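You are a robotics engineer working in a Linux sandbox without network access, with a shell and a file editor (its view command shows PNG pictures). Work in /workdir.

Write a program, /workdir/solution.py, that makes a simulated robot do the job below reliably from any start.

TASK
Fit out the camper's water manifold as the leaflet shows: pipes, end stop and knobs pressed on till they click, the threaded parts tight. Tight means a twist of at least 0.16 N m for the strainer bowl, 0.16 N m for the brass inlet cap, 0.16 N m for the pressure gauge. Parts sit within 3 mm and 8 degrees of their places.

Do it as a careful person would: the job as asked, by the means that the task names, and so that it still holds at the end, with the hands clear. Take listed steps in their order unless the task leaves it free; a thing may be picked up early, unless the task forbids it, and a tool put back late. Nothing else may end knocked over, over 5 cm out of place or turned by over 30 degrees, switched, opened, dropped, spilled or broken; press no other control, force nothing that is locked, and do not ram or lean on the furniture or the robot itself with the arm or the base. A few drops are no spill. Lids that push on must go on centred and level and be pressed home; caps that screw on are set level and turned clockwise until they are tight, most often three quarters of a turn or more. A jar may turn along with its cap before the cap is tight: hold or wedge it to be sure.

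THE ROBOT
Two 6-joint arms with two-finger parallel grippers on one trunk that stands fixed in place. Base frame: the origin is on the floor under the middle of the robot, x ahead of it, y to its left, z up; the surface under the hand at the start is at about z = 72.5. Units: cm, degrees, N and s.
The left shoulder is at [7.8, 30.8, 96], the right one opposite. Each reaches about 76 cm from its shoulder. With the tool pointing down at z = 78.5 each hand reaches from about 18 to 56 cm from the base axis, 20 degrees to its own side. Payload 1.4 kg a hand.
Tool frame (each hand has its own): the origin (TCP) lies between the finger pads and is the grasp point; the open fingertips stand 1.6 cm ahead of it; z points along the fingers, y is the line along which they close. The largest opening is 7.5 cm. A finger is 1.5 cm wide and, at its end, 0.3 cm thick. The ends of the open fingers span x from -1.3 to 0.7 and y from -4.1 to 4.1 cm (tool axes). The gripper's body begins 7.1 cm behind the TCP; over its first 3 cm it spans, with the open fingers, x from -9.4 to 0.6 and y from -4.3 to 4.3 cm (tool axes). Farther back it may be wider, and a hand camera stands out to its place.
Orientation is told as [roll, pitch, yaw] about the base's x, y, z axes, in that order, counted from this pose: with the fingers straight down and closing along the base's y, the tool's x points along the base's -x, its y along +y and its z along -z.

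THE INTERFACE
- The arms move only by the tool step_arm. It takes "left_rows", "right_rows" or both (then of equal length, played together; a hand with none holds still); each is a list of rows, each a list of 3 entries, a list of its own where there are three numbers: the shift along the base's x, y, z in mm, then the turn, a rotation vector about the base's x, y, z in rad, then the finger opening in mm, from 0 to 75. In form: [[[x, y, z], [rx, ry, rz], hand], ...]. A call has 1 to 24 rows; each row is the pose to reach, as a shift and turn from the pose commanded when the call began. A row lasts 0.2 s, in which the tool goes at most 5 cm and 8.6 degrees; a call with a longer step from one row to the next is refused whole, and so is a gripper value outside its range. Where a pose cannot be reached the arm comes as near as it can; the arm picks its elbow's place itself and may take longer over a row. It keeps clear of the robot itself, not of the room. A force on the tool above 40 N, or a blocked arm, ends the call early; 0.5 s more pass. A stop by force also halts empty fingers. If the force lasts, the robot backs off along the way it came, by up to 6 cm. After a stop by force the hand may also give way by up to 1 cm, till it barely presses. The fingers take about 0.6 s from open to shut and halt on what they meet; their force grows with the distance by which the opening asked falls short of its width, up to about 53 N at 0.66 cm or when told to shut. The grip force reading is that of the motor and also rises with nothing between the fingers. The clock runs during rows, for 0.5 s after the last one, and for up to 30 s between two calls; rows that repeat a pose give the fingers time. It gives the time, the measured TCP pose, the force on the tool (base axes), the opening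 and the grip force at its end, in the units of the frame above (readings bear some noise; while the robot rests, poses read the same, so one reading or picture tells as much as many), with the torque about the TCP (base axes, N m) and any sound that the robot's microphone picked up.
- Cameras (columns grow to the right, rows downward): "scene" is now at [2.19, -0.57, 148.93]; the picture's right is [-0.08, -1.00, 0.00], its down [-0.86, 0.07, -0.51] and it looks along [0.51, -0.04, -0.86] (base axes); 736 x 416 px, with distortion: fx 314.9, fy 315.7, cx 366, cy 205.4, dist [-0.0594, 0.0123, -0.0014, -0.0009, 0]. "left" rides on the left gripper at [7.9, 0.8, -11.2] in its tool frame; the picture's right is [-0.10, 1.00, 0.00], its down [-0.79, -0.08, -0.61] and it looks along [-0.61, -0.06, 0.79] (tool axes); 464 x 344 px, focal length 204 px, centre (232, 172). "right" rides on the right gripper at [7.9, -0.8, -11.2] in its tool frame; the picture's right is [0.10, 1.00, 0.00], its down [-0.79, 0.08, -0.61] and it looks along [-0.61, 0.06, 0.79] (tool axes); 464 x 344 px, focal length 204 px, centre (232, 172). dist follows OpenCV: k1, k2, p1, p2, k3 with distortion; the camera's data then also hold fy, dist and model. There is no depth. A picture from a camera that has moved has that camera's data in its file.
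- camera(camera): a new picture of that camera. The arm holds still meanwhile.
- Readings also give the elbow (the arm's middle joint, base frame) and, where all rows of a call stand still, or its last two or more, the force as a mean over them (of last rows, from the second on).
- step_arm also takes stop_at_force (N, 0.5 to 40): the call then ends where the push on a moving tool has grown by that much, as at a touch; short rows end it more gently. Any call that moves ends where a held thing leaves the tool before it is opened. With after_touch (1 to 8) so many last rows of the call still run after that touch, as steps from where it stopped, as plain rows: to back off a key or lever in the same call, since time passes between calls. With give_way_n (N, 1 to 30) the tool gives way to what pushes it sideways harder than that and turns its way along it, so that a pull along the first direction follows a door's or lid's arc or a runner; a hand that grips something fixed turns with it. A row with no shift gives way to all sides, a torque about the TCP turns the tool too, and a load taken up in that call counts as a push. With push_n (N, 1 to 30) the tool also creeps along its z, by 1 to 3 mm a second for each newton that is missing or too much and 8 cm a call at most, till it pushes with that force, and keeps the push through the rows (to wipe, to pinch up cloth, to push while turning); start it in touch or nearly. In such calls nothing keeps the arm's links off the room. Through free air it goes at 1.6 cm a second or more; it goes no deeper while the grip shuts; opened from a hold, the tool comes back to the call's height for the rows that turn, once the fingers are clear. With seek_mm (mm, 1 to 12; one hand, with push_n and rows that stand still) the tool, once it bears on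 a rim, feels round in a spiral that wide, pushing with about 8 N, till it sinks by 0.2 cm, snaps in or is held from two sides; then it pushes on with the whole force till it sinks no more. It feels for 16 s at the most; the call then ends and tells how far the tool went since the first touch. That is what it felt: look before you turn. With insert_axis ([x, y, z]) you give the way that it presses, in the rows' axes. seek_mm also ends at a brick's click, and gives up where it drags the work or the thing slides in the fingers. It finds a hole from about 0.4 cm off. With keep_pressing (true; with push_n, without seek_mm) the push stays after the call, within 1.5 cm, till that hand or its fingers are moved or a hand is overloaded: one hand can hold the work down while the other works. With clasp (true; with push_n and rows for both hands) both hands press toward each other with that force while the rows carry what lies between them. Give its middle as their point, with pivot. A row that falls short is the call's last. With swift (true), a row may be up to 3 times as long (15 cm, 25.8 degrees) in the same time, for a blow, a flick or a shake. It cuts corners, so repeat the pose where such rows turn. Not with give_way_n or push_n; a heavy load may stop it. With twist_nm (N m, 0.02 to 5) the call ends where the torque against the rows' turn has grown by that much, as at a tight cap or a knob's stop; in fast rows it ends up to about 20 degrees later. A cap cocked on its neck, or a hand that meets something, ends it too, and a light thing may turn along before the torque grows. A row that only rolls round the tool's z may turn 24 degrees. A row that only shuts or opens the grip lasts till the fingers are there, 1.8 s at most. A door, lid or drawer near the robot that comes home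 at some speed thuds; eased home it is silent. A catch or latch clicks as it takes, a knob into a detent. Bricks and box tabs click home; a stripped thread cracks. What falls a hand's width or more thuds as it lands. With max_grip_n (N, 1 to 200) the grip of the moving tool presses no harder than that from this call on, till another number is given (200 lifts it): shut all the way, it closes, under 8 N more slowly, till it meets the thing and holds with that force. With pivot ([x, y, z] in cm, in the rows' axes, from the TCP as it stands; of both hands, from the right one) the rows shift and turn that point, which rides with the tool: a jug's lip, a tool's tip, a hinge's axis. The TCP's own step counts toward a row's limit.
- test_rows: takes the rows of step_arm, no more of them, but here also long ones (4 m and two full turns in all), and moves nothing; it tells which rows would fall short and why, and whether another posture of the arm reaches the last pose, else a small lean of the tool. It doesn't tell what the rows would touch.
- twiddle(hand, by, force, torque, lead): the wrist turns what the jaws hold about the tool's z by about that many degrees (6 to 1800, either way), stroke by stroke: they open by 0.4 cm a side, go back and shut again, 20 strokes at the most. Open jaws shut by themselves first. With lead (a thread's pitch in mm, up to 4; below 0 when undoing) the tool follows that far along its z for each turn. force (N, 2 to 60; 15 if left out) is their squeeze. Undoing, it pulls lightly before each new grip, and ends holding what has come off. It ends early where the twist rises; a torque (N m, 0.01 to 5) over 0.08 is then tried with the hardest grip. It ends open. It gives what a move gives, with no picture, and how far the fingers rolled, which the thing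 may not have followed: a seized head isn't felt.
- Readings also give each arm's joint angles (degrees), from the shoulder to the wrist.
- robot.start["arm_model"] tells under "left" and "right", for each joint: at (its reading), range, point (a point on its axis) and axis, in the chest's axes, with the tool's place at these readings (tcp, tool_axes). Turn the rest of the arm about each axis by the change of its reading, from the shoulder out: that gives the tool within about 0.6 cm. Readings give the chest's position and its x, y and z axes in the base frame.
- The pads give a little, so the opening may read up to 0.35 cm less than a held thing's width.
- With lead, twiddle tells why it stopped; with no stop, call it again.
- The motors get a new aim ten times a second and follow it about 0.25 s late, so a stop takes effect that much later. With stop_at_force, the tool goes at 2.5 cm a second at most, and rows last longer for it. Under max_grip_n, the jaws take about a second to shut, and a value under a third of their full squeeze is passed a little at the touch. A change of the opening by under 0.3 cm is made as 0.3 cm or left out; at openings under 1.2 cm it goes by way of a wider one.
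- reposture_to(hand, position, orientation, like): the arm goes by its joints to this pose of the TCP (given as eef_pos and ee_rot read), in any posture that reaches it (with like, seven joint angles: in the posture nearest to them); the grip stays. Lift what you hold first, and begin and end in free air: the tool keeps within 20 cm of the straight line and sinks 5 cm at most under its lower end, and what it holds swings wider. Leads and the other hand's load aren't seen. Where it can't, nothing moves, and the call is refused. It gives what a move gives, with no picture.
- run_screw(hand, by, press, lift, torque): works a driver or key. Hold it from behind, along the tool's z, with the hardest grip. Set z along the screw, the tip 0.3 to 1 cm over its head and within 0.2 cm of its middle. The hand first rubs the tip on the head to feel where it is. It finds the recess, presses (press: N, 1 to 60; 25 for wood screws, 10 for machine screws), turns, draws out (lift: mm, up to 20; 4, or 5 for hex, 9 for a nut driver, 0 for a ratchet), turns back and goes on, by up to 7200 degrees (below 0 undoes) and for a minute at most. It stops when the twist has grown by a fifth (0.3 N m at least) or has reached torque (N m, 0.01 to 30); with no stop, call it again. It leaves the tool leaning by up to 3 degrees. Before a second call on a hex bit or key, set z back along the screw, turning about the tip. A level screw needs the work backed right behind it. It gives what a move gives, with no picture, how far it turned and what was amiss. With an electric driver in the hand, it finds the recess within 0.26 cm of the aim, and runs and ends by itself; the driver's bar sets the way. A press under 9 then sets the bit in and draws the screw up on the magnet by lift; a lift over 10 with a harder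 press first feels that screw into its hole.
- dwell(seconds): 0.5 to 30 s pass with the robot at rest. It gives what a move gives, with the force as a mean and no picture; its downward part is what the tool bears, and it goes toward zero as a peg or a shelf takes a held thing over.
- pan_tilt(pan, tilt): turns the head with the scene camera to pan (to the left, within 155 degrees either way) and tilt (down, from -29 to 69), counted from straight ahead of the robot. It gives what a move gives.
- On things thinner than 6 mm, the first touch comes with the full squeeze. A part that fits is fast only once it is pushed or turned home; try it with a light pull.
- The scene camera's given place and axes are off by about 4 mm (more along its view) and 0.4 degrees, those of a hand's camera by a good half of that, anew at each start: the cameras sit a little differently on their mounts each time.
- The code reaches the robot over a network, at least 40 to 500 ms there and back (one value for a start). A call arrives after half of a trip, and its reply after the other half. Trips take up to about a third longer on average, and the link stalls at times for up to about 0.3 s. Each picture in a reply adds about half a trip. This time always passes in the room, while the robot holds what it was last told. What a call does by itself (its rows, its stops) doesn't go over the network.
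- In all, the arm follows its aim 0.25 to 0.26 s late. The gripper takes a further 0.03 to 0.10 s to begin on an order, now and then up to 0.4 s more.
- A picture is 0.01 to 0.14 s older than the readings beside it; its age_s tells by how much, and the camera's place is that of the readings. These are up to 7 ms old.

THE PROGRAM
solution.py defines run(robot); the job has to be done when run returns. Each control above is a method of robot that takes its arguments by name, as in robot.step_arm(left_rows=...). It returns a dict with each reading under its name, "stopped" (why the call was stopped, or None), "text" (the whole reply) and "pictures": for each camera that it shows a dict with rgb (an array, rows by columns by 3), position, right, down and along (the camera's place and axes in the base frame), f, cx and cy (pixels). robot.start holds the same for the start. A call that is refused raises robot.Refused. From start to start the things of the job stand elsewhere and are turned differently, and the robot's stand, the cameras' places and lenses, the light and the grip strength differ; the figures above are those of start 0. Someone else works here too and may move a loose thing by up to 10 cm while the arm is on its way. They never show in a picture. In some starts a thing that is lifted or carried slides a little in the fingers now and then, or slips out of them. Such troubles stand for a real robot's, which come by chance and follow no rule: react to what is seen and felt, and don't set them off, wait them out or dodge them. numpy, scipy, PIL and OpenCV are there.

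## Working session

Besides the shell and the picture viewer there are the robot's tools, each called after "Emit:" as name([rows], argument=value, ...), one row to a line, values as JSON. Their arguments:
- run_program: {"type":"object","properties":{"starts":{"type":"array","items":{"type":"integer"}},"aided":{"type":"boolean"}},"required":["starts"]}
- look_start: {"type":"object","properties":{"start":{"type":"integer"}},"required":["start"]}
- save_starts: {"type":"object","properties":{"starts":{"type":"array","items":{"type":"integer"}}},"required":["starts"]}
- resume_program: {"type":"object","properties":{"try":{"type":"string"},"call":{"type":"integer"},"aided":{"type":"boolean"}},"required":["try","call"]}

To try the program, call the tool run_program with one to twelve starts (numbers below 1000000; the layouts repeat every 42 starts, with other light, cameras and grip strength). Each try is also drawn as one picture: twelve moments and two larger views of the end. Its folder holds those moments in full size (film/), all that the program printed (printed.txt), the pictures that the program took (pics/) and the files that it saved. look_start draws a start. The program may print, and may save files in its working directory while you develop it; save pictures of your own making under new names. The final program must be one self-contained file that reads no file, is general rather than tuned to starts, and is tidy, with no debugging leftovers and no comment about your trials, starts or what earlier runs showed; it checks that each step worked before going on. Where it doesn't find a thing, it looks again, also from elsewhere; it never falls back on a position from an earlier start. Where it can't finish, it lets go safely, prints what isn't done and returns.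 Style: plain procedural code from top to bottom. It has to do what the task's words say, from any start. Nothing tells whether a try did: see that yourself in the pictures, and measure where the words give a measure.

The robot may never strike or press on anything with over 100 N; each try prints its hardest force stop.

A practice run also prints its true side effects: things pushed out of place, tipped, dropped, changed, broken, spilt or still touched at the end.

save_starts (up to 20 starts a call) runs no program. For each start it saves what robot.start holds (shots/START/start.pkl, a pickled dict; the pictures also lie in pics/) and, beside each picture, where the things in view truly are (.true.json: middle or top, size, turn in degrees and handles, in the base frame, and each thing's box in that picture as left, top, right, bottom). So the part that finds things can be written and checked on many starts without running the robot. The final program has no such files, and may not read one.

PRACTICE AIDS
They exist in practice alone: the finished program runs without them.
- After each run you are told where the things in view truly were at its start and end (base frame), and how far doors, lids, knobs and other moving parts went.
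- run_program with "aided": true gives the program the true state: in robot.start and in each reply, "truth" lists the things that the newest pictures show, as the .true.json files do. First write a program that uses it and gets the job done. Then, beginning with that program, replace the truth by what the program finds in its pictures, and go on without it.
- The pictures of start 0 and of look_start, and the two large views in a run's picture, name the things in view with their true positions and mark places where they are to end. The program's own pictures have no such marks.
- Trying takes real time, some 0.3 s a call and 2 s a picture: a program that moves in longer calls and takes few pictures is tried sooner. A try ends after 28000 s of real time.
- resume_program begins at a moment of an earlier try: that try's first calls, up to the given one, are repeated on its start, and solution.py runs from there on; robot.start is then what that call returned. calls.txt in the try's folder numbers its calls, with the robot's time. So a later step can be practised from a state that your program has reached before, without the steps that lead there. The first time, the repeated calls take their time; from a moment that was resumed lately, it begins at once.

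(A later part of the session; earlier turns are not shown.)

```bash
cd /workdir && cat src/e_move.py src/f_plan.py
```

```text
# ---------------------------------------------------------------- moving

def hand_balls(hand, opening):
    """Balls (x, y, z, radius) in the tool's axes that stand for the hand: its camera and body, then the fingers."""
    balls = [[8.6, 0.8 * SIDE[hand], -12.1, 2.1], [4.5, 0, -12, 1.8], [-4.4, 0, -14, 4.5], [-4.4, 0, -22, 4.5]]
    balls += [[x, y, -9.2, 2.2] for x in (-1.6, -7.2) for y in (-3.5, 0, 3.5)]
    balls += [[-8.6, y, -5.8, 1.05] for y in (-3.3, -1.1, 1.1, 3.3)]
    for z, back, thickness, count in ((1.45, -0.15, 0.3, 2), (0.5, -1.1, 0.4, 3), (-0.7, -2.1, 0.62, 3),
                                      (-2.2, -3.2, 1.2, 3), (-4, -4.4, 1.9, 3), (-6, -6, 2.75, 3)):
        balls += [[x, sign * (opening + thickness) / 2, z, thickness / 2]
                  for x in np.linspace(back, 0.7 - thickness / 2, count) for sign in (-1, 1)]
    return np.array(balls)


def load_balls(kind, foot, axis):
    return np.array([[*(foot + along * axis), row[2]] for row in KINDS[kind].shape
                     for along in np.linspace(*row[:2], 7)[1::2]])


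def clearance(job, balls, tcps, axes, without=None):
    """For each tool pose and ball, how far it stays from all things, and from the table."""
    points = tcps[:, None] + balls[:, :3] @ axes.transpose(0, 2, 1)
    flat = points.reshape(-1, 3)
    drums, blocks = surroundings(job, without)
    drums = np.vstack([drums, job["clutter"]])
    gaps = np.full(len(flat), 99.0)
    for planes, _ in blocks + [block(box_corners(np.zeros(3), np.eye(3), STAND), DARK)]:
        gaps = np.minimum(gaps, (planes[:, :3] @ flat.T + planes[:, 3:]).max(0))
    for group in np.array_split(drums[drums[:, 1].argsort()], 8):
        ends, reach = group[:, :6].reshape(-1, 3), group[:, 6].max() + balls[:, 3].max() + 3
        near = ((flat > ends.min(0) - reach) & (flat < ends.max(0) + reach)).all(1)
        gaps[near] = np.minimum(gaps[near], drum_distances(flat[near], group).min(1))
    return gaps.reshape(-1, len(balls)) - balls[:, 3], points[..., 2] - TABLE - balls[:, 3]


def play(job, arm, path, **options):
    """Sends a path of motor readings in calls of 24 rows; stops at the first call that ends early."""
    hand, path = arm["hand"], np.vstack([arm["aim"], path])
    tcps, axes = forward(hand, path)
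    sizes = np.maximum(norm(np.diff(tcps, axis=0)) / 4.3, norm(turn_vector(axes[1:] @ axes[:-1].mT)) / 0.13)
    path = np.vstack([np.linspace(a, b, int(size) + 2)[1:] for a, b, size in zip(path, path[1:], sizes)])
    for batch in np.array_split(path, (len(path) + 23) // 24):
        aim, aim_axes = forward(hand, arm["aim"])
        rows = [[(10 * (tcp - aim)).tolist(), turn_vector(axes @ aim_axes.T).tolist(), 10 * arm["opening"]]
                for tcp, axes in zip(*forward(hand, batch))]
        job["reply"] = reply = job["robot"].step_arm(**{hand + "_rows": rows}, **options)
        arm["aim"], arm["parked"] = batch[-1], False
        job["clicks"] += any(sound in reply["text"].partition("heard")[2] for sound in ("snap", "click"))
        trace_move(arm, reply, options)  # dev
        if reply["stopped"]:
            arm["aim"], arm["aim known"] = joints_now(job, arm), False
            break
    return job["reply"]


def follow(job, arm, path):
    """Plays a path on which nothing should stop the arm."""
    stopped = play(job, arm, path)["stopped"]
    if stopped:
        raise Setback(f"the {arm['hand']} arm was stopped: {stopped}")


def way_to(arm, tcp, axes, step=1.5):
    """The straight path from the present aim to a true pose."""
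    start, start_axes = true_pose(arm, arm["aim"])
    spin = turn_vector(axes @ start_axes.T)
    bend = np.abs(joints_for(arm, tcp, axes) - arm["aim"]).max()
    shares = np.linspace(0, 1, int(max(norm(tcp - start) / step, bend / (3 * DEG))) + 2)[1:, None]
    return joints_for(arm, start + shares * (tcp - start), turn(shares * spin) @ start_axes)


def eased(hand, path, pace):
    """The path spaced anew, so that the arm speeds up and slows down gently, and goes slowly when stretched."""
    steps = np.maximum(norm(np.diff(forward(hand, path)[0], axis=0)) / 4, np.abs(np.diff(path, axis=0)).max(1) / 0.11)
    marks = np.r_[0, np.cumsum(steps * np.where(path[1:, 2] < -56 * DEG, 2.5, 1))]
    times = marks[-1] * np.sin(np.linspace(0, np.pi / 2, int(1.5 * marks[-1] / pace) + 3)[1:]) ** 2
    return np.array([np.interp(times, marks, joint) for joint in path.T]).T


def shaken(path, sizes):
    """The path with a small to and fro in every joint, which keeps the joints from sticking."""
    return np.vstack([path + np.outer((-1) ** np.arange(len(path)) * sizes, STICTION), path[-1]])


def creep(job, arm, tcp, axes):
    """Goes slowly to a true pose, on a line that the joints' friction does not bend."""
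    follow(job, arm, shaken(way_to(arm, tcp, axes, 0.3), 1.4))


def settle(job, arm, tcp, axes, within=0.12, tries=2, free=False):
    """Moves to a true pose nearby and shakes the joints' friction out. Returns by how much the tool misses it.

    A large miss is put down to the aim only in free air, since elsewhere the hand may rest on something.
    """
    for count in range(tries):
        way = way_to(arm, tcp, axes)
        follow(job, arm, np.vstack([way, shaken([way[-1]] * 17, np.linspace(2.6, 0.6, 17))]))
        miss = norm((pose_now(job, arm)[0] - tcp) * [1, 1, 0.5])
        trust = min(0.4, 0.1 / miss) if arm["aim known"] and not (free and count) else 1
        arm["aim"], arm["aim known"] = way[-1] + trust * (joints_now(job, arm) - way[-1]), True
        trace('  settle', 10 * (pose_now(job, arm)[0] - tcp), trust, way[-1][2] / DEG) if miss > .45 else 0  # dev
        if miss < within:
            break
    return miss


def travel(job, arm, tcp, axes, margin=2.5):
    """Takes the hand over all things in its way to the lowest free place at or above a pose, and returns that."""
    hand, arm["play"] = arm["hand"], np.zeros(15)
    balls = hand_balls(hand, arm["opening"] or job["reply"][hand + "_width"])
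    if arm["held"]:
        balls = np.vstack([balls, load_balls(arm["held"]["kind"], *arm["held"]["in hand"])])
    ends = inverse(hand, *true_pose(arm, arm["aim"])), inverse(hand, tcp, axes)
    tcps, turns = forward(hand, np.linspace(*ends, int(np.abs(ends[1] - ends[0]).max() / (2 * DEG)) + 2))
    at_ends = np.minimum(*clearance(job, balls, tcps[[0, -1]], turns[[0, -1]])).min(1)
    margins = np.clip(at_ends - 0.1 + 0.3 * norm(tcps[:, None] - tcps[[0, -1]]), 0.8, margin).min(1)
    for _ in range(50):
        low = np.minimum(*clearance(job, balls, tcps, turns)).min(1) < margins
        if not low.any():
            break
        tcps[:, 2] += 0.7 * ndimage.uniform_filter1d(ndimage.maximum_filter1d(low * 1.0, 9), 5)
    down = np.linspace(tcps[-1], tcp, 20)
    free = np.minimum(*clearance(job, balls, down, np.tile(axes, (20, 1, 1)))).min(1) > margins[-1] - 0.1
    down = down[:max(np.cumprod(free).sum(), 1)]
    path = [arm["aim"], way_to(arm, tcps[0], turns[0]), joints_for(arm, tcps, turns), joints_for(arm, down, axes)]
    follow(job, arm, eased(hand, np.vstack(path), 0.7 if arm["held"] else 1))
    return down[-1], axes


def go_over(job, arm, tcp, axes, margin=2.0):
    settle(job, arm, *travel(job, arm, tcp, axes, margin), 0.4, 3, free=True)


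def park(job, arm):
    """Takes an arm out of the other's way and out of the head's view."""
    if not arm["parked"]:
        place = shoulder(arm["hand"]) + [8, 24 * SIDE[arm["hand"]], 2]
        travel(job, arm, place, tool_axes(bearing(arm["hand"], place), 0))
        arm["parked"] = True


def set_fingers(job, arm, opening, force=200):
    arm["opening"] = float(np.clip(opening, 0, 7.5))
    return play(job, arm, [arm["aim"]] * 3, max_grip_n=force)[arm["hand"] + "_width"]


# ---------------------------------------------------------------- choosing grips

def grips_of(kind):
    """Ways to hold a part, as rows of its foot and axis in the tool's axes, a cost and the width between the jaws.

    Those across the axis suit the seat. Those askew or from end to end only serve to move the part on the table.
    """
    rows, length, diameter = [], length_of(kind), 2 * radius_of(kind)
    for skew, step in ((0, 4), (-0.25, 12), (0.25, 12), (-0.5, 12), (0.5, 12)):
        for lean in DEG * np.arange(0, 360, step):
            axis = turn([0, lean, 0]) @ turn([skew, 0, 0]) @ -UP
            rows += [[*(pad - KINDS[kind].grip * axis), *axis, cost + 7 * abs(skew), diameter + abs(skew)]
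                     for pad, cost in zip(PADS, np.array([0, 0.25, 0.9, 2.3]) * (1 + 2 * axis[0] ** 2))]
    for axis in unit(np.array([[x, y, z] for x in (-0.3, 0, 0.3) for y in (-1, 1) for z in (-0.3, 0, 0.3)])):
        width = extent(kind, axis[1]) + extent(kind, -axis[1])
        rows += [[*(pad - length / 2 * axis), *axis, cost + 20 * (1 - abs(axis[1])), width]
                 for pad, cost in zip(PADS, (2, 2.3, 2.9)) if width < 5.8]
    return np.array(rows)


def opening_for(grips):
    return np.minimum(np.round(2 * grips[..., 7] + 3.2) / 2, 7.5)


def frame_on(axis, side):
    """Axes whose z is the given one, and whose y is as near to side as can be."""
    across = unit(np.cross(side + np.array([1e-5, 1e-4, 0]), axis))
    return np.stack([across, np.cross(axis, across), axis], -1)


def stances(job, arm, part, foot, axis, grips, step=4, slant=0.62):
    """The tool poses that hold a part at foot and axis, for each grip and each turn about that axis, with costs.

    The cost is infinite where the arm can't get there, the open hand meets something or the jaws slant too much.
    """
    spins = frame_on(axis, np.cross(UP, axis)) @ turn(np.outer(DEG * np.arange(0, 360, step), UP))
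    axes = spins @ frame_on(grips[:, 3:6], np.eye(3)[1]).mT[:, None]
    tcps = foot - (axes @ grips[:, None, :3, None])[..., 0]
    costs, openings = np.full(tcps.shape[:2], np.inf), opening_for(grips)
    which = (np.abs(axes[..., 2, 1]) < slant) & (axes[..., 2, 2] < -0.3)
    if which.any():
        q, lifted = [joints_for(arm, tcps[which] + height * UP, axes[which]) for height in (0, 3)]
        room = np.minimum(q - JOINT_LOW, JOINT_HIGH - q).min(1) / DEG
        spare = np.minimum(reach_to_spare(arm, q), reach_to_spare(arm, lifted))
        costs[which] = np.where((room > 6) & (spare > 0.45), np.maximum(2 - room / 10, 0) ** 2, np.inf)
        costs[which] += np.maximum(3.6 - spare, 0) ** 2 / 2 + q[:, 4:] ** 2 @ [0.6, 0.25] + norm(q - arm["aim"]) / 10
    costs += 12 * axes[..., 2, 1] ** 2 + 2.5 * (axes[..., 2, 0] + 0.1) ** 2
    for tcp, failed in job["failed"]:
        costs += 6 * np.exp(-(norm(tcps - tcp) / 4) ** 2 - 4 * ((axes - failed) ** 2).sum((-2, -1)))
    for opening in np.unique(openings):
        which = np.isfinite(costs) & (openings == opening)[:, None]
        if which.any():
            balls = hand_balls(arm["hand"], opening)
            gaps, heights = clearance(job, balls, tcps[which], axes[which], part)
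            sight = np.c_[np.linspace(PADS[0], arm["lens"], 6)[1:5], np.zeros(4)]
            hidden = np.clip(1.2 - clearance(job, sight, tcps[which], axes[which], part)[0].min(1), 0, 1.5)
            shut = heights + (np.abs(axes[..., 2, 1]) * (opening - grips[:, 7:]) / 2)[which][:, None]
            gap = np.minimum(gaps, np.where(balls[:, 3] < 1, 2 * shut, heights)).min(1)
            costs[which] += np.where(gap > 0.08, 5 * np.maximum(1.1 - gap, 0) ** 2, np.inf) + 2 * hidden ** 2
    return costs, tcps, axes


def seat_stances(job, arm, part, seat, grips):
    """The stances at a seat: an upright tool presses best, and a thread needs room for a first turn."""
    kind = KINDS[part["kind"]]
    costs, tcps, axes = stances(job, arm, part, seat_place(job, seat, kind.home), UP, grips)
    costs[np.abs(grips[:, 4]) > 0.2] = np.inf
    if kind.joint == "thread":
        costs = np.maximum(costs, np.roll(costs, 5, axis=1))
    return costs + (14 if kind.joint == "click" else 6) * (1 + axes[..., 2, 2]), tcps, axes


def best_stance(costs, tcps, axes):
    best = np.unravel_index(costs.argmin(), costs.shape)
    if np.isinf(costs[best]):
        raise Setback("the hand has no room or no reach with this grip")
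    return costs[best], tcps[best], axes[best]


def resting_places(job, part):
    """Poses on free spots of the table in which a part can be set down: foot, axis and a cost."""
    places = MAP[::2, ::2].reshape(-1, 3)
    free = clearance(job, np.array([[0, 0, 1.0, 4.0]]), places, np.tile(np.eye(3), (len(places), 1, 1)), part)[0][:, 0]
    free = np.minimum(free + 4, ndimage.distance_transform_edt(np.pad(job["table"], 1))[1:-1:2, 1:-1:2].ravel() / 2 - 2)
    worth = np.minimum(free, 7) - 0.04 * norm(places - [42, 0, TABLE]) - 9 * (places[:, 0] > job["origin"][0] + 3)
    kind, found = part["kind"], []
    tilts = [tilt for tilt in KINDS[kind].tilts if tilt < 180]
    for _ in range(8):
        best = np.where(free > radius_of(kind) + 2, worth, -99).argmax()
        if worth[best] > -5:
            worth[norm(places - places[best]) < 8] = -99
            for axis in resting_axes(tilts, 30):
                tippy = KINDS[kind].shape[0][2] < 0.8 if axis[2] > 0.9 else abs(axis[2]) < 0.1
                found.append((resting_foot(kind, places[best], axis), axis, 0.5 * max(7 - free[best], 0) + 3 * tippy))
    if not found:
        raise Setback(f"the table has no free spot for the {kind}")
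    return found


def plan(job, parts, seat, aside=False):
    """Chooses a part, an arm and a grip, and where to set the part down if that grip won't take it to the seat.

    Arm and grip are None for a part that can't be gripped where it lies.
    """
    arms, grips = list(job["arms"].values()), grips_of(seat[0])
    at_seat = np.array([seat_stances(job, arm, parts[0], seat, grips)[0].min(1) for arm in arms])
    poses = [(part, part["foot"], part["axis"]) for part in parts]
    poses += [(part, foot + axis * length_of(seat[0]), -axis) for part, foot, axis in poses
              if seat[0] in REVERSIBLE and axis[2] < 0.5]
    at_rest = grips[:, 6] + [[stances(job, arm, *pose, grips)[0].min(1) for arm in arms] for pose in poses]
    choice = np.minimum(at_rest + at_seat, at_rest + at_seat.min() + REGRIP + 2).min((1, 2)).argmin()
    part, part["foot"], part["axis"] = poses[choice]
    at_rest, onward, places = at_rest[choice], (at_seat + (np.inf if aside else 0))[None], [None]
    if at_rest.min() > 25:
        return part, None, None, None
    if (at_rest + onward).min() > at_rest.min() + at_seat.min() + REGRIP + 1:
        places += resting_places(job, part)
        there = np.array([[stances(job, arm, part, foot, axis, grips, 15, 0.17)[0].min(1) + cost / 2 for arm in arms]
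                          for foot, axis, cost in places[1:]])
        by_table = there + np.inf
        for _ in range(4):
            in_hand = np.minimum(at_seat, by_table.min(0)) + grips[:, 6]
            by_table = there + REGRIP + (there + in_hand).min((1, 2), keepdims=True)
        onward = np.concatenate([onward, by_table])
    total = at_rest + onward
    if np.isinf(total.min()):
        raise Setback(f"no grip takes the {seat[0]} from where it lies to its seat")
    place, hand, grip = np.unravel_index(total.argmin(), total.shape)
    trace('PLAN', seat, arms[hand]['hand'], 'phi', round(np.arctan2(-grips[grip, 3], -grips[grip, 5]) / DEG), 'y', grips[grip, 4], 'pad', grips[grip, 6], 'pick', at_rest[hand, grip], 'total', total.min(), 'from', part['foot'][:2], 'to', places[place] and places[place][:2])  # dev
    return part, arms[hand], grips[grip], places[place]


def plan_drag(job, part):
    """The level way that takes a part nearer and into the open, and the arm and tool axes that can draw it there."""
    yaws = DEG * np.arange(0, 360, 10)
    ways, body = -turn(np.outer(yaws, UP))[:, :, 0], load_balls(part["kind"], part["foot"], part["axis"])
    gaps = np.array([clearance(job, body, share * DRAG * ways, turn(0 * ways), part)[0].min(1)
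                     for share in (0.3, 0.6, 1)])
    far = norm(middle_of(part) + DRAG * ways - [40, np.clip(part["foot"][1], -25, 25), TABLE])
    gains, choices = np.minimum(gaps, 2).sum(0) + 9 * np.minimum(gaps, 0).sum(0) - far, []
    for hand, arm in job["arms"].items():
        for tilt, roll in DEG * np.mgrid[0:65:7, -90:91:45].reshape(2, -1).T:
            axes, faults = tool_axes(yaws, tilt) @ turn(UP * roll), 0
            for share in (0, 0.5, 1):
                tcps = behind(part, ways) + share * DRAG * ways - axes @ TIP
                gap = np.minimum(*clearance(job, hand_balls(hand, 0), tcps + 0.4 * UP, axes, part)).min(1)
                miss = norm(true_pose(arm, joints_for(arm, tcps, axes))[0] - tcps)
                faults = np.maximum(faults, miss + np.maximum(0.6 - gap, 0))
            choices += zip(gains - 10 * faults - 2 * tilt - abs(roll) / 2, faults, ways, [arm] * len(ways), axes)
    _, fault, *best = max(choices, key=lambda choice: choice[0])
    trace('DRAG', fault, best[0], best[1]['hand'], best[2][:, 2], best[2][:, 1])  # dev
    if fault > 1:
        raise Setback(f"no hand gets at the {part['kind']}")
    return best


def plan_strokes(job, part, seat):
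    """The arm and grip that can turn a seated part farthest in one stroke, and that stroke's tool axes."""
    grips = grips_of(part["kind"])
    grips, best = grips[(grips[:, 5] < -0.55) & (np.abs(grips[:, 4]) < 0.1)], (0, None, None, None)
    for arm in job["arms"].values():
        costs, _, axes = stances(job, arm, part, seat_place(job, seat, KINDS[part["kind"]].home), UP, grips)
        costs, axes = np.roll(costs, 45, axis=1), np.roll(axes, 45, axis=1)
        for count in range(5, 41, 2):
            worst = ndimage.maximum_filter1d(np.minimum(costs, 1e6), count, axis=1) + grips[:, 6:7]
            worth = count * np.exp(-0.13 * worst - 1.5 * (1 + grips[:, 5:6]) - 0.2 * arm["parked"])
            grip, middle = np.unravel_index(worth.argmax(), worth.shape)
            if worth.max() > best[0]:
                stroke = axes[grip].take(middle + count // 2 - np.arange(count), axis=0, mode="wrap")
                best = worth.max(), arm, grips[grip], stroke
    if not best[0]:
        raise Setback(f"there is no room to turn the {part['kind']}")
    trace('STROKES', best[1]['hand'], 'phi', round(np.arctan2(-best[2][3], -best[2][5]) / DEG), 'pad', best[2][6], 'arc', 4 * len(best[3]) - 4, best[0])  # dev
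    return best[1:]
```

```bash
cd /workdir && cat src/g_skill.py
```

```text
# ---------------------------------------------------------------- getting to know the table and the arms

def survey(job):
    """Finds the panel and the loose parts afresh, with the head turned other ways while something is missing."""
    for arm in job["arms"].values():
        park(job, arm)
    job["parts"] = [part for part in job["parts"] if "seat" in part]
    for pan, tilt in ((0, 58), (20, 54), (-22, 54), (0, 46)):
        job["robot"].pan_tilt(pan=pan, tilt=tilt)
        view = new_view(take_picture(job, "scene"))
        balance(view, project(view, MAP[36:100:4, 70:230:4]))
        if find_panel(job, view):
            if "table" not in job:
                job["table"] = find_table(view)
            job["leaflet"], job["board"] = find_leaflet(job, view), find_board(job, view)
            find_parts(job, view)
            job["clutter"] = find_clutter(job, view)
            trace('SURVEY', missing_kinds(job), len(job['clutter']), job['board'][0])  # dev
            if not missing_kinds(job):
                break
    if "table" not in job:
        raise Setback("the manifold panel is nowhere to be seen")


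def take_turn(job, arm):
    """Clears the table for one arm."""
    for other in job["arms"].values():
        if other is not arm:
            park(job, other)


def calibrate(job, arm):
    """Looks at the panel from several postures to learn how far the arm's readings are off."""
    take_turn(job, arm)
    hand, good = arm["hand"], 0
    distance, way = norm((job["origin"] - shoulder(hand)) * LEVEL), bearing(hand, job["origin"])
    for aside, reach, height, tilt, yaw in ((0, 42, 20, 15, 0), (22, 37, 15, 8, -25), (-6, 54, 14, 32, 30),
                                            (0, 36, 22, 10, 15), (8, 48, 17, 25, -15)):
        spot = shoulder(hand) + turn(UP * (way + SIDE[hand] * aside * DEG))[:, 0] * min(reach, distance - 4)
        travel(job, arm, LEVEL * spot + UP * (TABLE + height), tool_axes(way + SIDE[hand] * yaw * DEG, tilt * DEG), 6)
        if arm["lens"] is arm["given lens"]:
            locate_lens(arm, take_picture(job, hand), job["reply"][hand + "_width"])
        good += look(job, arm)["anchored"]
        if good == 3:
            arm["calibrated"] = True
            trace('CALIB', hand, arm['errors'][:9] / DEG, arm['errors'][9:12])  # dev
            return
    raise Setback(f"the {hand} hand's camera does not find the panel")


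def search_by_hand(job, kind):
    """Looks over the table with the hands' cameras for a part that the head doesn't see."""
    for hand, arm in job["arms"].items():
        for yaw, reach, tilt in ((-35, 50, 22), (-10, 50, 22), (15, 50, 22), (0, 27, 0), (-45, 32, 0)):
            take_turn(job, arm)
            spot = shoulder(hand) + turn(UP * SIDE[hand] * yaw * DEG) @ [reach, 0, -4]
            travel(job, arm, spot, tool_axes(SIDE[hand] * yaw * DEG, tilt * DEG), 4)
            find_parts(job, look(job, arm))
            if loose_parts(job, kind):
                return
    job["range"] += 12
    raise Setback(f"the {kind} is nowhere to be seen")


# ---------------------------------------------------------------- picking up and setting down

def loose_parts(job, kind=None):
    return [part for part in job["parts"] if part["state"] == "loose" and kind in (None, part["kind"])]


def way_out(axes):
    """A steep way up along which the open jaws pass what lies between them."""
    return unit(UP - 0.6 * axes[2, 1] * axes[:, 1])


def rise(job, arm, height):
    tcp, axes = true_pose(arm, arm["aim"])
    creep(job, arm, tcp + height * (UP if arm["held"] else way_out(axes)), axes)


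def sight_neighbours(job, view, part):
    """Refines the places of the loose parts round a part, which the hand has to keep clear of."""
    for other in loose_parts(job):
        if other is not part and norm(other["foot"] - part["foot"]) < 12:
            fit = fit_part(job, view, other, other["foot"], other["axis"], 0.4 * np.eye(6, 2), (6, 3, 2))
            if fit.share > 0.7:
                other["foot"] = fit.foot


def look_from_aside(job, arm, part, axes):
    """Looks at a part once more with the wrist rolled by a quarter turn, which swings the camera round it."""
    rolled = axes @ turn(UP * np.copysign(np.pi / 2, arm["aim"][5]))
    go_over(job, arm, middle_of(part) - 4.5 * axes[:, 2], rolled)
    with suppress(Setback):
        sight_part(job, look(job, arm), part)


def approach(job, arm, part, grip):
    """Hovers over a part and looks at it. Returns the tool's axes for the grip, or None if it no longer suits."""
    take_turn(job, arm)
    arm["opening"] = float(opening_for(grip))
    planned, tcp, axes = best_stance(*stances(job, arm, part, part["foot"], part["axis"], grip[None]))
    for _ in range(4):
        job["trying"] = [(tcp, axes)]
        go_over(job, arm, tcp + 4 * way_out(axes), axes)
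        view = look(job, arm)
        doubtful = not sight_part(job, view, part) and len(part["votes"]) == 1
        sight_neighbours(job, view, part)
        if doubtful:
            look_from_aside(job, arm, part, axes)
        choices = stances(job, arm, part, part["foot"], part["axis"], grip[None])
        if choices[0].min() > planned + 1.5:
            break
        _, new_tcp, new_axes = best_stance(*choices)
        if not doubtful and norm(new_tcp - tcp) < 1.2 and norm(turn_vector(new_axes @ axes.T)) < 15 * DEG:
            return new_axes
        tcp, axes = new_tcp, new_axes
    return None


def grasp(job, arm, kind, grip, force=200):
    """Shuts the fingers and checks that they met the part."""
    width = set_fingers(job, arm, 0, force)
    trace('grasp', width, grip[7]) if abs(width - grip[7]) > .4 else 0  # dev
    if abs(width + 0.15 - grip[7]) > 0.45 + abs(grip[4]):
        set_fingers(job, arm, max(width + 1, opening_for(grip)))
        raise Setback(f"the fingers did not get hold of the {kind}")


def note_load(arm, part, grip, foot, axis):
    """Notes that the arm holds a part, with the grip that was planned and the pose in the tool that it got."""
    part["gripped"] = part["in hand"] = foot, axis
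    part["state"], part["grip"], arm["held"] = "held", grip, part


def pick_up(job, arm, part, grip, axes):
    """Goes down round a sighted part, fixes its place by a second line of sight, grips it and lifts it."""
    balls, offset, (foot, depth) = hand_balls(arm["hand"], arm["opening"]), -axes @ grip[:3], part["seen"]
    dip = UP * max(0.15 - clearance(job, balls, part["foot"] + offset[None], axes[None])[1].min(), 0)
    freedom = np.c_[np.diag([0.13, 0.13, 0.1, 0.02, 0.02, 0.07]), depth]
    for height in (3, 0.7):
        creep(job, arm, foot + offset + dip + height * way_out(axes), axes)
    for _ in range(2):
        settle(job, arm, foot + offset + dip + 0.15 * UP, axes, 0.3)
        view = look(job, arm)
        fit = fit_part(job, view, part, foot, part["axis"], freedom, (7, 4, 2))
        shift = norm(fit.foot - foot) * (fit.share > 0.38)
        tr(job, 'low', part, *fit[:3], 'by', 10 * (fit.foot - foot), dip[2])  # dev
        foot, part["axis"] = fit[:2] if shift else (foot, part["axis"])
        if shift < 0.6:
            break
    if settle(job, arm, foot + offset + dip, axes, 0.15, 3) > 0.4:
        raise Setback(f"the hand does not get down to the {part['kind']}")
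    if dip.any():
        follow(job, arm, shaken([joints_for(arm, foot + offset, axes)] * 6, 1.5))
    tcp, axes = pose_now(job, arm)
    grasp(job, arm, part["kind"], grip, 200 if grip[6] < 1.5 and not dip.any() else 12)
    foot, axis = axes.T @ (foot - tcp), axes.T @ part["axis"]
    foot[1], axis[1] = grip[1], grip[4]
    note_load(arm, part, grip, foot, unit(axis))
    rise(job, arm, 3)
    job["trying"] = []


def still_holds(job, arm):
    return job["reply"][arm["hand"] + "_width"] > 0.8


def sight_load(job, arm):
    """Finds how the held part sits between the fingers, where it may have slid down or turned."""
    part, view = arm["held"], look(job, arm)
    if not still_holds(job, arm):
        raise Setback(f"the {part['kind']} has slipped out of the fingers")
    (tcp, axes), (foot, axis) = view["tool"], part["gripped"]
    skew = 0.12 * (abs(axis[1]) > 0.2)
    freedom = np.kron(np.eye(2), axes) @ np.diag([0.2, 0.07, 0.2, 0.01 + skew, 0.05 + skew, 0.01 + skew])
    best = unmoved = fit_part(job, view, part, tcp + axes @ foot, axes @ axis, freedom, (6, 3, 2))
    to_beat = best.share + 0.06
    for angle in (0, -0.3, 0.3, -0.6, 0.6):
        for slide in (0, -0.5, -1, -1.5, 0.5) if not angle or best.share < 0.6 else ():
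            turned = axes @ turn([0, angle, 0])
            guess = tcp + axes @ PADS[0] + turned @ (foot - PADS[0])
            fit = fit_part(job, view, part, guess + slide * UP, turned @ axis,
                           np.c_[freedom * (2 if angle else 1), 0.6 * np.eye(6)[2]], (6, 4, 3, 2))
            merit = fit.share - 0.14 * bool(angle)
            if merit > to_beat and explains_more(view, part["kind"], fit, unmoved):
                best, to_beat = fit, merit
    tr(job, 'load', part, *best[:3], 'slid', 10 * (axes.T @ (best[0] - tcp) - foot), 'MULTI' if best is not unmoved else '')  # dev
    if best.share > 0.3:
        part["in hand"] = axes.T @ (best.foot - tcp), axes.T @ best.axis
    if best.share > 0.5 and best is not unmoved:
        part["gripped"] = part["in hand"]


def grip_now(arm):
    return np.r_[(*arm["held"]["in hand"], arm["held"]["grip"][6:])]


def holding_at(arm, foot, axes, axis=UP):
    """The tool pose, with axes near those given, that has the held part at foot and axis."""
    own_foot, own_axis = arm["held"]["in hand"]
    axes = swing(axes @ own_axis, axis) @ axes
    return foot - axes @ own_foot, axes


def load_pose(job, arm):
    tcp, axes = pose_now(job, arm)
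    return tcp + axes @ arm["held"]["in hand"][0], axes @ arm["held"]["in hand"][1]


def let_go(job, arm):
    """Opens the fingers, notes where the part stays, and lifts the hand off it."""
    part = arm["held"]
    part["foot"], part["axis"] = load_pose(job, arm)
    part["state"], part["votes"], arm["held"] = "loose", [], None
    if "seat" in part:
        part.update(state="seated", foot=seat_place(job, part["seat"], KINDS[part["kind"]].home), axis=UP)
    set_fingers(job, arm, job["reply"][arm["hand"] + "_width"] + 1.7)
    rise(job, arm, 3.5)


def set_down(job, arm, foot, axis):
    part = arm["held"]
    axes = best_stance(*stances(job, arm, part, foot, axis, part["grip"][None], 15, 0.17))[2]
    go_over(job, arm, *holding_at(arm, foot + UP, axes, axis))
    sight_load(job, arm)
    tcp, axes = holding_at(arm, foot, axes, axis)
    heights = clearance(job, hand_balls(arm["hand"], 4), tcp[None], axes[None])[1]
    settle(job, arm, tcp - UP * min(heights.min(), 0.12), axes, tries=1)
    let_go(job, arm)


def put_aside(job, arm):
    """Sets the held part down on a free spot: so that it rests there, or else as low as the hand can bring it."""
    part, hand = arm["held"], arm["hand"]
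    part["grip"] = grip_now(arm)
    places = resting_places(job, part)
    costs = [stances(job, arm, part, foot, axis, part["grip"][None], 15, 0.17)[0].min() + cost
             for foot, axis, cost in places]
    if np.isfinite(min(costs)):
        set_down(job, arm, *places[np.argmin(costs)][:2])
    else:
        spot = min(places, key=lambda place: abs(norm(place[0] - shoulder(hand)) - 45))[0]
        go_over(job, arm, spot, tool_axes(bearing(hand, spot), 0), 0.8)
        let_go(job, arm)


def drag(job, part):
    """Draws a part to where it can be gripped, with the shut fingers hooked over it."""
    way, arm, axes = plan_drag(job, part)
    take_turn(job, arm)
    arm["opening"], planned = 6.0, behind(part, way) - axes @ TIP
    go_over(job, arm, planned + 3 * (UP + way), axes)
    sight_part(job, look(job, arm), part)
    tcp = behind(part, way) - axes @ TIP
    if norm(tcp - planned) < 2:
        set_fingers(job, arm, 0, 12)
        for height in (2, 0):
            settle(job, arm, tcp + height * UP, axes, tries=1)
            trace('drag', pose_now(job, arm)[0] - tcp - height * UP)  # dev
        creep(job, arm, tcp + DRAG * way, axes)
        rise(job, arm, 4)
        part.update(foot=part["foot"] + (DRAG - 1) * way, votes=[])


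def fetch(job, seat, aside=None):
    """Gets a part for the seat into a hand with a grip that suits the seat, or only moves the given part aside."""
    for _ in range(8):
        if not loose_parts(job, seat[0]):
            search_by_hand(job, seat[0])
        part, arm, grip, place = plan(job, [aside] if aside else loose_parts(job, seat[0]), seat, bool(aside))
        if arm is None:
            drag(job, part)
        elif (axes := approach(job, arm, part, grip)) is not None:
            pick_up(job, arm, part, grip, axes)
            if place:
                set_down(job, arm, *place[:2])
            if aside or not place:
                return arm
    raise Setback(f"the {seat[0]} would not come to lie so that it can be fitted")


# ---------------------------------------------------------------- fitting the parts

def pressing(arm, foot, axes, force):
    """The joint angles to ask for so that the held part, upright at foot, bears down with this force."""
    return leaning(arm["hand"], joints_for(arm, *holding_at(arm, foot, axes)), arm["held"]["in hand"][0], force)


def hover(job, arm, seat):
    """Brings the held part to just over its seat, and returns the tool's axes there."""
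    part = arm["held"]
    rim = KINDS[part["kind"]].rim
    axes = best_stance(*seat_stances(job, arm, part, seat, part["grip"][None]))[2]
    go_over(job, arm, *holding_at(arm, seat_place(job, seat, rim + 1.5), axes), 2.5)
    sight_load(job, arm)
    grip, planned = grip_now(arm), part["grip"]
    if norm(grip[:3] - planned[:3]) > 0.5 or angle_between(grip[3:6], planned[3:6]) > 6 * DEG:
        axes = best_stance(*seat_stances(job, arm, part, seat, grip[None]))[2]
    top = KINDS["screen"].home + length_of("screen") if part["kind"] == "bowl" else rim
    settle(job, arm, *holding_at(arm, seat_place(job, seat, top + 0.7), axes))
    sight_load(job, arm)
    if top > rim:
        settle(job, arm, *holding_at(arm, seat_place(job, seat, top + 0.5), axes))
        comes_off(job, arm, seat, axes)
        sight_load(job, arm)
    return axes


def comes_off(job, arm, seat, axes):
    """Moves the held part gently to a little over the seat's rim. Returns whether it has come free of the seat."""
    rim = KINDS[arm["held"]["kind"]].rim
    way = way_to(arm, *holding_at(arm, seat_place(job, seat, rim + 0.9), axes), 0.2)
    follow(job, arm, shaken(np.vstack([way, [way[-1]] * 6]), 1.7))
    trace('pull', load_pose(job, arm)[0] - seat_place(job, seat, rim))  # dev
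    return load_pose(job, arm)[0][2] > TABLE + rim + 0.3


def enter(job, arm, seat, axes):
    """Lowers the held part onto the seat and feels round in a spiral till it sinks. Returns whether it did."""
    kind = KINDS[arm["held"]["kind"]]
    rim = wanted = seat_place(job, seat, kind.rim)
    heights = np.r_[[0.6] * 4, np.linspace(0.6, -0.15, 12), [-0.15] * 3]
    follow(job, arm, shaken([pressing(arm, rim + UP * height, axes, 0) for height in heights], 2))
    job["drift"], correction = 0.25, np.zeros(3)
    for count in range(14):
        foot = load_pose(job, arm)[0]
        if foot[2] < TABLE + kind.sunk:
            trace('entered', count, 10 * (foot - rim))  # dev
            return True
        correction += 0.7 * (wanted - foot) * LEVEL * bool(count)
        wanted = rim + turn(UP * 1.3 * count)[:, 0] * 0.08 * max(count - 1, 0) ** 0.7
        aim = LEVEL * (wanted + correction) + UP * (min(foot[2], rim[2]) - 0.15)
        follow(job, arm, shaken([pressing(arm, aim, axes, 1)] * 8, 2))
    trace('NOT entered', 10 * (foot - rim))  # dev
    return False


def press(job, arm, seat, axes):
    """Presses the held part straight down: lightly, or harder and harder till it clicks. Returns whether it did."""
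    kind = KINDS[arm["held"]["kind"]]
    most = 37.5 if kind.joint == "click" else 2.5
    if job["reply"][arm["hand"] + "_grasp_force"] < 0.8 * most:
        set_fingers(job, arm, 0)
    home, clicks = seat_place(job, seat, kind.home + 0.05), job["clicks"]
    for force in np.arange(2.5, most + 0.1, 2.5):
        ramp = np.linspace(pressing(arm, home, axes, force - 2.5), pressing(arm, home, axes, force), 6)
        if play(job, arm, shaken(ramp, 1.3))["stopped"] or job["clicks"] > clicks:
            break
    trace('pressed', force, job['clicks'] - clicks, 10 * (load_pose(job, arm)[0] - home), job['reply'][arm['hand'] + '_contact_force'])  # dev
    play(job, arm, np.linspace(arm["aim"], pressing(arm, home, axes, 0), 9)[1:])
    return job["clicks"] > clicks


def catch_thread(job, arm, seat, axes):
    """Gives the held part a first turn under a light push, and tries with a light pull whether it has caught."""
    foot = seat_place(job, seat, KINDS[arm["held"]["kind"]].sunk - 0.1)
    turns = turn(np.outer(DEG * np.r_[0, 0, 0, 0:-21:-2.5], UP)) @ axes
    follow(job, arm, shaken([pressing(arm, foot, turned, 2.5) for turned in turns], 1.5))
    return not comes_off(job, arm, seat, turns[-1])


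def standing_height(job, arm, part):
    """Looks how far above its place a part stands on its seat. That is infinite if the part isn't there."""
    view, kind = look(job, arm), KINDS[part["kind"]]
    freedom = np.diag([0.2, 0.2, 0.3, 0.05, 0.05, 0.05])
    best = at_home = fit_part(job, view, part, part["foot"], UP, freedom, (6, 3, 2))
    for height in np.arange(0.5, kind.rim - kind.home, 0.5):
        fit = fit_part(job, view, part, part["foot"] + height * UP, UP, freedom, (6, 3, 2))
        if fit.share > best.share + 0.06 and explains_more(view, part["kind"], fit, at_home):
            best = fit
    tr(job, 'SITS', part, *best[:3], 10 * (best.foot - part['foot']))  # dev
    offset = best.foot - part["foot"]
    return offset[2] if best.share > 0.25 and norm(LEVEL * offset) < 0.6 else np.inf


def set_on(job, arm, seat):
    """Puts the held part on its seat and lets go: pressed till it clicks, set down, or caught in its thread.

    A picture says least about the part's distance from the camera, so further tries vary that.
    """
    part, axes = arm["held"], hover(job, arm, seat)
    kind = KINDS[part["kind"]]
    for farther in (0, 0.35, -0.35):
        foot, axis = part["in hand"]
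        part["in hand"] = foot + farther * axes.T @ unit(LEVEL * (axes @ (foot - arm["lens"]))), axis
        if enter(job, arm, seat, axes) or kind.joint == "thread":
            part["seat"] = seat
            if kind.joint == "thread":
                stays = catch_thread(job, arm, seat, axes)
            else:
                part["done"] = press(job, arm, seat, axes)
                stays = part["done"] or kind.joint == "loose" or load_pose(job, arm)[0][2] < TABLE + kind.home + 0.2
            if stays:
                let_go(job, arm)
                part["done"] |= standing_height(job, arm, part) < 0.5 and kind.joint == "loose"
                return
            del part["seat"]
        comes_off(job, arm, seat, axes)
        sight_load(job, arm)
    raise Setback(f"the {part['kind']} would not go onto its seat")


def press_again(job, part):
    """Takes a fresh grip on a part that stands on its seat and presses it home, or else takes it off."""
    seat, grips, arms = part["seat"], grips_of(part["kind"]), list(job["arms"].values())
    costs = grips[:, 6] + [seat_stances(job, arm, part, seat, grips)[0].min(1) + arm["parked"] for arm in arms]
    hand, choice = np.unravel_index(costs.argmin(), costs.shape)
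    arm, grip = arms[hand], grips[choice]
    _, tcp, axes = best_stance(*seat_stances(job, arm, part, seat, grip[None]))
    take_turn(job, arm)
    arm["opening"] = float(opening_for(grip))
    go_over(job, arm, tcp + 3.5 * UP, axes)
    height = standing_height(job, arm, part)
    if np.isfinite(height):
        tcp = part["foot"] + (height + 0.2) * UP - axes @ grip[:3]
        creep(job, arm, tcp, axes)
        settle(job, arm, tcp, axes)
        grasp(job, arm, part["kind"], grip)
        note_load(arm, part, grip, grip[:3], grip[3:6])
        part["done"] = press(job, arm, seat, axes) or not comes_off(job, arm, seat, axes)
    if not part["done"]:
        del part["seat"]
        raise Setback(f"the {part['kind']} does not stay on its seat")
    let_go(job, arm)


def turned_since(job, arm, axes):
    return -turn_vector(pose_now(job, arm)[1] @ axes.T)[2]


def resists(job, arm, middle):
    """Asks for a small clockwise turn. Only a firm twist keeps the soft wrist two degrees short of it."""
    tcp, axes = pose_now(job, arm)
    turns = turn(np.outer(-PROBE * np.array([0.25, 0.5, 0.75, 1, 1, 1]), UP))
    follow(job, arm, joints_for(arm, middle + turns @ (tcp - middle), turns @ axes))
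    trace('probe', turned_since(job, arm, axes) / DEG, job['reply'][arm['hand'] + '_moment'][2])  # dev
    return turned_since(job, arm, axes) < PROBE - 2 * DEG


def screw_tight(job, part):
    """Turns a part that has caught its thread clockwise, stroke by stroke, till it resists in two grips running.

    A part that is neither seen nor felt on its seat counts as lost.
    """
    seat, kind = part["seat"], KINDS[part["kind"]]
    arm, grip, stroke = plan_strokes(job, part, seat)
    take_turn(job, arm)
    arm["opening"], resisted = float(opening_for(grip)), 0

    def tcp_for(axes):
        height = max(kind.home + 0.6 - PITCH * part["turned"] / (2 * np.pi), kind.home)
        return seat_place(job, seat, height) - axes @ grip[:3]

    go_over(job, arm, tcp_for(stroke[0]) + 2.5 * UP, stroke[0])
    if np.isinf(standing_height(job, arm, part)) and not part["turned"]:
        del part["seat"]
    creep(job, arm, tcp_for(stroke[0]), stroke[0])
    for _ in range(90):
        settle(job, arm, tcp_for(stroke[0]), stroke[0], 0.2)
        miss = norm(look(job, arm)["tool"][0] - tcp_for(stroke[0]))
        if miss > 0.25 and settle(job, arm, tcp_for(stroke[0]), stroke[0], 0.2) > 0.6:
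            raise Setback(f"the hand does not get down to the {part['kind']}")
        grasp(job, arm, part["kind"], grip, 105 / radius_of(part["kind"]))
        part["seat"], before = seat, pose_now(job, arm)[1]
        resisted = resisted + 1 if resists(job, arm, part["foot"]) else 0
        if not resisted:
            play(job, arm, joints_for(arm, tcp_for(stroke[2:]), stroke[2:]), twist_nm=TWIST)
        turned = turned_since(job, arm, before)
        part["turned"], job["drift"] = part["turned"] + turned, 0.2
        trace('stroke', round(turned / DEG), round(part['turned'] / DEG), bool(job['reply']['stopped']), job['reply'][arm['hand'] + '_moment'][2], [(t['yaw'], t['foot_top_z'][0], t['centre'][:2]) for t in [truth_near(middle_of(part) + UP * .3)] if t])  # dev
        set_fingers(job, arm, opening_for(grip))
        run_down = part["turned"] > 900 * DEG
        if resisted >= (2 if run_down else 4):
            rise(job, arm, 3.5)
            part["done"] = standing_height(job, arm, part) < 0.45 or run_down
            return
        if part["turned"] > 2200 * DEG:
            break
        back = stroke[:max(int(turned / (4 * DEG)), 1)][::-2]
        follow(job, arm, shaken(joints_for(arm, tcp_for(back), back), 1.2))
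    raise Setback(f"the {part['kind']} does not come tight")
```

```bash
cd /workdir && cat src/h_run.py src/dev.py; cat bx.sh; cat fin.py; cat ed.py
```

```text
# ---------------------------------------------------------------- the job

def free_hands(job):
    """Leaves what a hand still holds on its seat or on the table, and lifts the empty hands."""
    for arm in job["arms"].values():
        if arm["held"] and "seat" in arm["held"]:
            let_go(job, arm)
        elif arm["held"] and still_holds(job, arm):
            put_aside(job, arm)
        else:
            arm["held"] = None
            if not arm["opening"]:
                set_fingers(job, arm, max(job["reply"][arm["hand"] + "_width"] + 1.7, 3))
            if pose_now(job, arm)[0][2] < TABLE + 10:
                rise(job, arm, 4)


def part_on(job, seat):
    return next((part for part in job["parts"] if part.get("seat") == seat), None)


def left_to_do(job):
    done = [part["seat"] for part in job["parts"] if part["done"]]
    return [seat for step in STEPS for seat in step if seat not in done]


def clear_the_way(job):
    """Moves those parts into the open that would be out of reach behind the parts fitted before them."""
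    fitted = []
    for step in [[seat for seat in step if not part_on(job, seat)] for step in STEPS]:
        for seat in {seat[0]: seat for seat in step}.values():
            for part in loose_parts(job, seat[0]) if fitted else ():
                now, later = [min(stances(state, arm, part, part["foot"], part["axis"], grips_of(seat[0]))[0].min()
                                  for arm in job["arms"].values())
                              for state in (job, dict(job, parts=job["parts"] + fitted))]
                if later > now + 3:
                    fetch(job, seat, aside=part)
        fitted += [{"kind": seat[0], "foot": seat_place(job, seat, KINDS[seat[0]].home), "axis": UP, "state": "seated"}
                   for seat in step]


def fit_out(job, seat):
    if not part_on(job, seat):
        set_on(job, fetch(job, seat), seat)
    part = part_on(job, seat)
    if KINDS[seat[0]].joint == "thread":
        screw_tight(job, part)
    elif not part["done"]:
        press_again(job, part)
    if not part["done"]:
        raise Setback(f"the {seat[0]} does not sit right")


def run(robot):
    job = {"robot": robot, "reply": robot.start, "arms": {hand: new_arm(robot.start, hand) for hand in SIDE},
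           "origin": TABLE * UP, "axes": np.eye(3), "drift": 0, "parts": [], "clutter": NO_DRUMS, "clicks": 0,
           "range": 53, "trying": [], "failed": []}
    setbacks = []
    while left_to_do(job) and setbacks.count(left_to_do(job)[0]) < 6:
        try:
            free_hands(job)
            survey(job)
            for arm in job["arms"].values():
                if not arm["calibrated"]:
                    job["drift"] = 0
                    calibrate(job, arm)
            clear_the_way(job)
            for seat in left_to_do(job):
                fit_out(job, seat)
                if ONLY and len(left_to_do(job)) <= 13 - ONLY: return  # dev
        except (Setback, robot.Refused) as setback:
            print(f"Looking things over again, since {setback}.")
            trace('SETBACK', setback)  # dev
            job["failed"], job["trying"] = job["failed"] + job["trying"], []
            setbacks += left_to_do(job)[:1]
    try:
        free_hands(job)
        for arm in job["arms"].values():
            park(job, arm)
    except (Setback, robot.Refused) as setback:
        print(f"The hands are not clear, since {setback}.")
    for seat in left_to_do(job):
        print(f"Not done: the {seat[0]}.")


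import pickle, copy, time
np.set_printoptions(precision=2,suppress=True,linewidth=200)
LOG=[];NCALL=[0];TRUTH=[[]]
def trace(*a):
    with open('out.txt','a') as f: print(f'[{NCALL[0]}]',*[round(float(x),2) if isinstance(x,(float,np.floating)) else x for x in a],file=f)
def trace_move(arm,r,options):
    NCALL[0]+=1;TRUTH[0]=r.get('truth',[])
    extra=[l for l in r['text'].split('\n') if l and not l.startswith(('left','right','chest','head','time','stops so far'))]
    h=arm['hand']
    with open('moves.pkl','ab') as f: pickle.dump(dict(n=NCALL[0],hand=h,aim=arm['aim'],opt=options,r={k:v for k,v in r.items()}),f)
    extra=[l.replace('; the commanded pose is now the measured one',' C=M') for l in extra]
    if extra or r['stopped'] or set(options)-{'max_grip_n','twist_nm'}: trace('   >>',options,extra,r[h+'_eef_pos'],'F',r[h+'_contact_force'],'M',r[h+'_moment'],'w',r[h+'_width'],r[h+'_grasp_force'])
def trace_picture(job,cam,r):
    NCALL[0]+=1;TRUTH[0]=r.get('truth',[])
    with open('log.pkl','ab') as f: pickle.dump(dict(n=NCALL[0],cam=cam,pic=r['pictures'][cam],truth=r.get('truth'),job={k:v for k,v in job.items() if k!='robot'}),f)
def truth_near(p):
    T=[t for t in TRUTH[0] if t['size'][0]<5]
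    return min(T,key=lambda t:np.linalg.norm(np.array(t['centre'])-p)) if T else None
def tr(job,tag,part,foot,axis,*more):
    c=foot+axis*length_of(part['kind'])/2;t=truth_near(c)
    trace(tag,part['kind'],'ax',(axis[:2]/DEG).round(1) if axis[2]>.9 else axis,*more,*(['| err',(10*(c-t['centre'])).round(1),'tilt',t['tilt'],t['foot_top_z'][0],'yaw',t['yaw']] if t else []))
SH=[0,0,25];FOUND=[];ONLY=0
cat src/a_head.py src/dev.py $(ls src/[b-z]_*.py) $1 > solution.py
"""Builds the final solution.py from src/ without the lines marked dev, and checks names."""
import glob,ast,re,builtins,sys
text=''.join(open(f).read() for f in sorted(glob.glob('/workdir/src/[a-z]_*.py')))
text='\n'.join(l for l in text.split('\n') if not l.rstrip().endswith('# dev')).rstrip()+'\n'
text=re.sub(r'\n{4,}','\n\n\n',text)
open((sys.argv+['/workdir/tmp/final.py'])[1],'w').write(text)
tree=ast.parse(text);used={n.id for n in ast.walk(tree) if isinstance(n,ast.Name) and isinstance(n.ctx,ast.Load)}
top=set()
for n in tree.body:
    if isinstance(n,(ast.FunctionDef,ast.ClassDef)): top.add(n.name)
    elif isinstance(n,(ast.Import,ast.ImportFrom)): top|={a.asname or a.name for a in n.names}
    else: top|={m.id for m in ast.walk(n) if isinstance(m,ast.Name) and isinstance(m.ctx,ast.Store)}
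print('unused',top-used-{'run'})
for f in tree.body:
    if isinstance(f,ast.FunctionDef):
        st={m.id for m in ast.walk(f) if isinstance(m,ast.Name) and isinstance(m.ctx,ast.Store)}|{m.arg for m in ast.walk(f) if isinstance(m,ast.arg)}|{m.name for m in ast.walk(f) if isinstance(m,ast.FunctionDef) and m is not f}
        ld={m.id for m in ast.walk(f) if isinstance(m,ast.Name) and isinstance(m.ctx,ast.Load)}
        if st-ld-{'_'}: print(f.name,'unused',st-ld-{'_'})
        if ld-st-top-set(dir(builtins)): print(f.name,'UNDEFINED',ld-st-top-set(dir(builtins)))
        if st&top-set('xyz'): print(f.name,'shadows',st&top)
for i,l in enumerate(text.split('\n')):
    if len(l)>120: print('long',i+1,l)
print(len(text.split('\n')),'lines')
def sub(f,*pairs):
    f='/workdir/'+f;s=open(f).read()
    for a,b in zip(pairs[::2],pairs[1::2]):
        assert s.count(a)==1,(f,s.count(a),a)
        s=s.replace(a,b)
    open(f,'w').write(s)
def fn(f,name,text):
    import re
    f='/workdir/'+f;s=open(f).read();i=s.index('def '+name+'(');m=re.search(r'\n\n\n(?=\S)|\n*\Z',s[i:])
    open(f,'w').write(s[:i]+(text.strip('\n')+'\n\n\n' if text else '')+s[i+m.end():])
```

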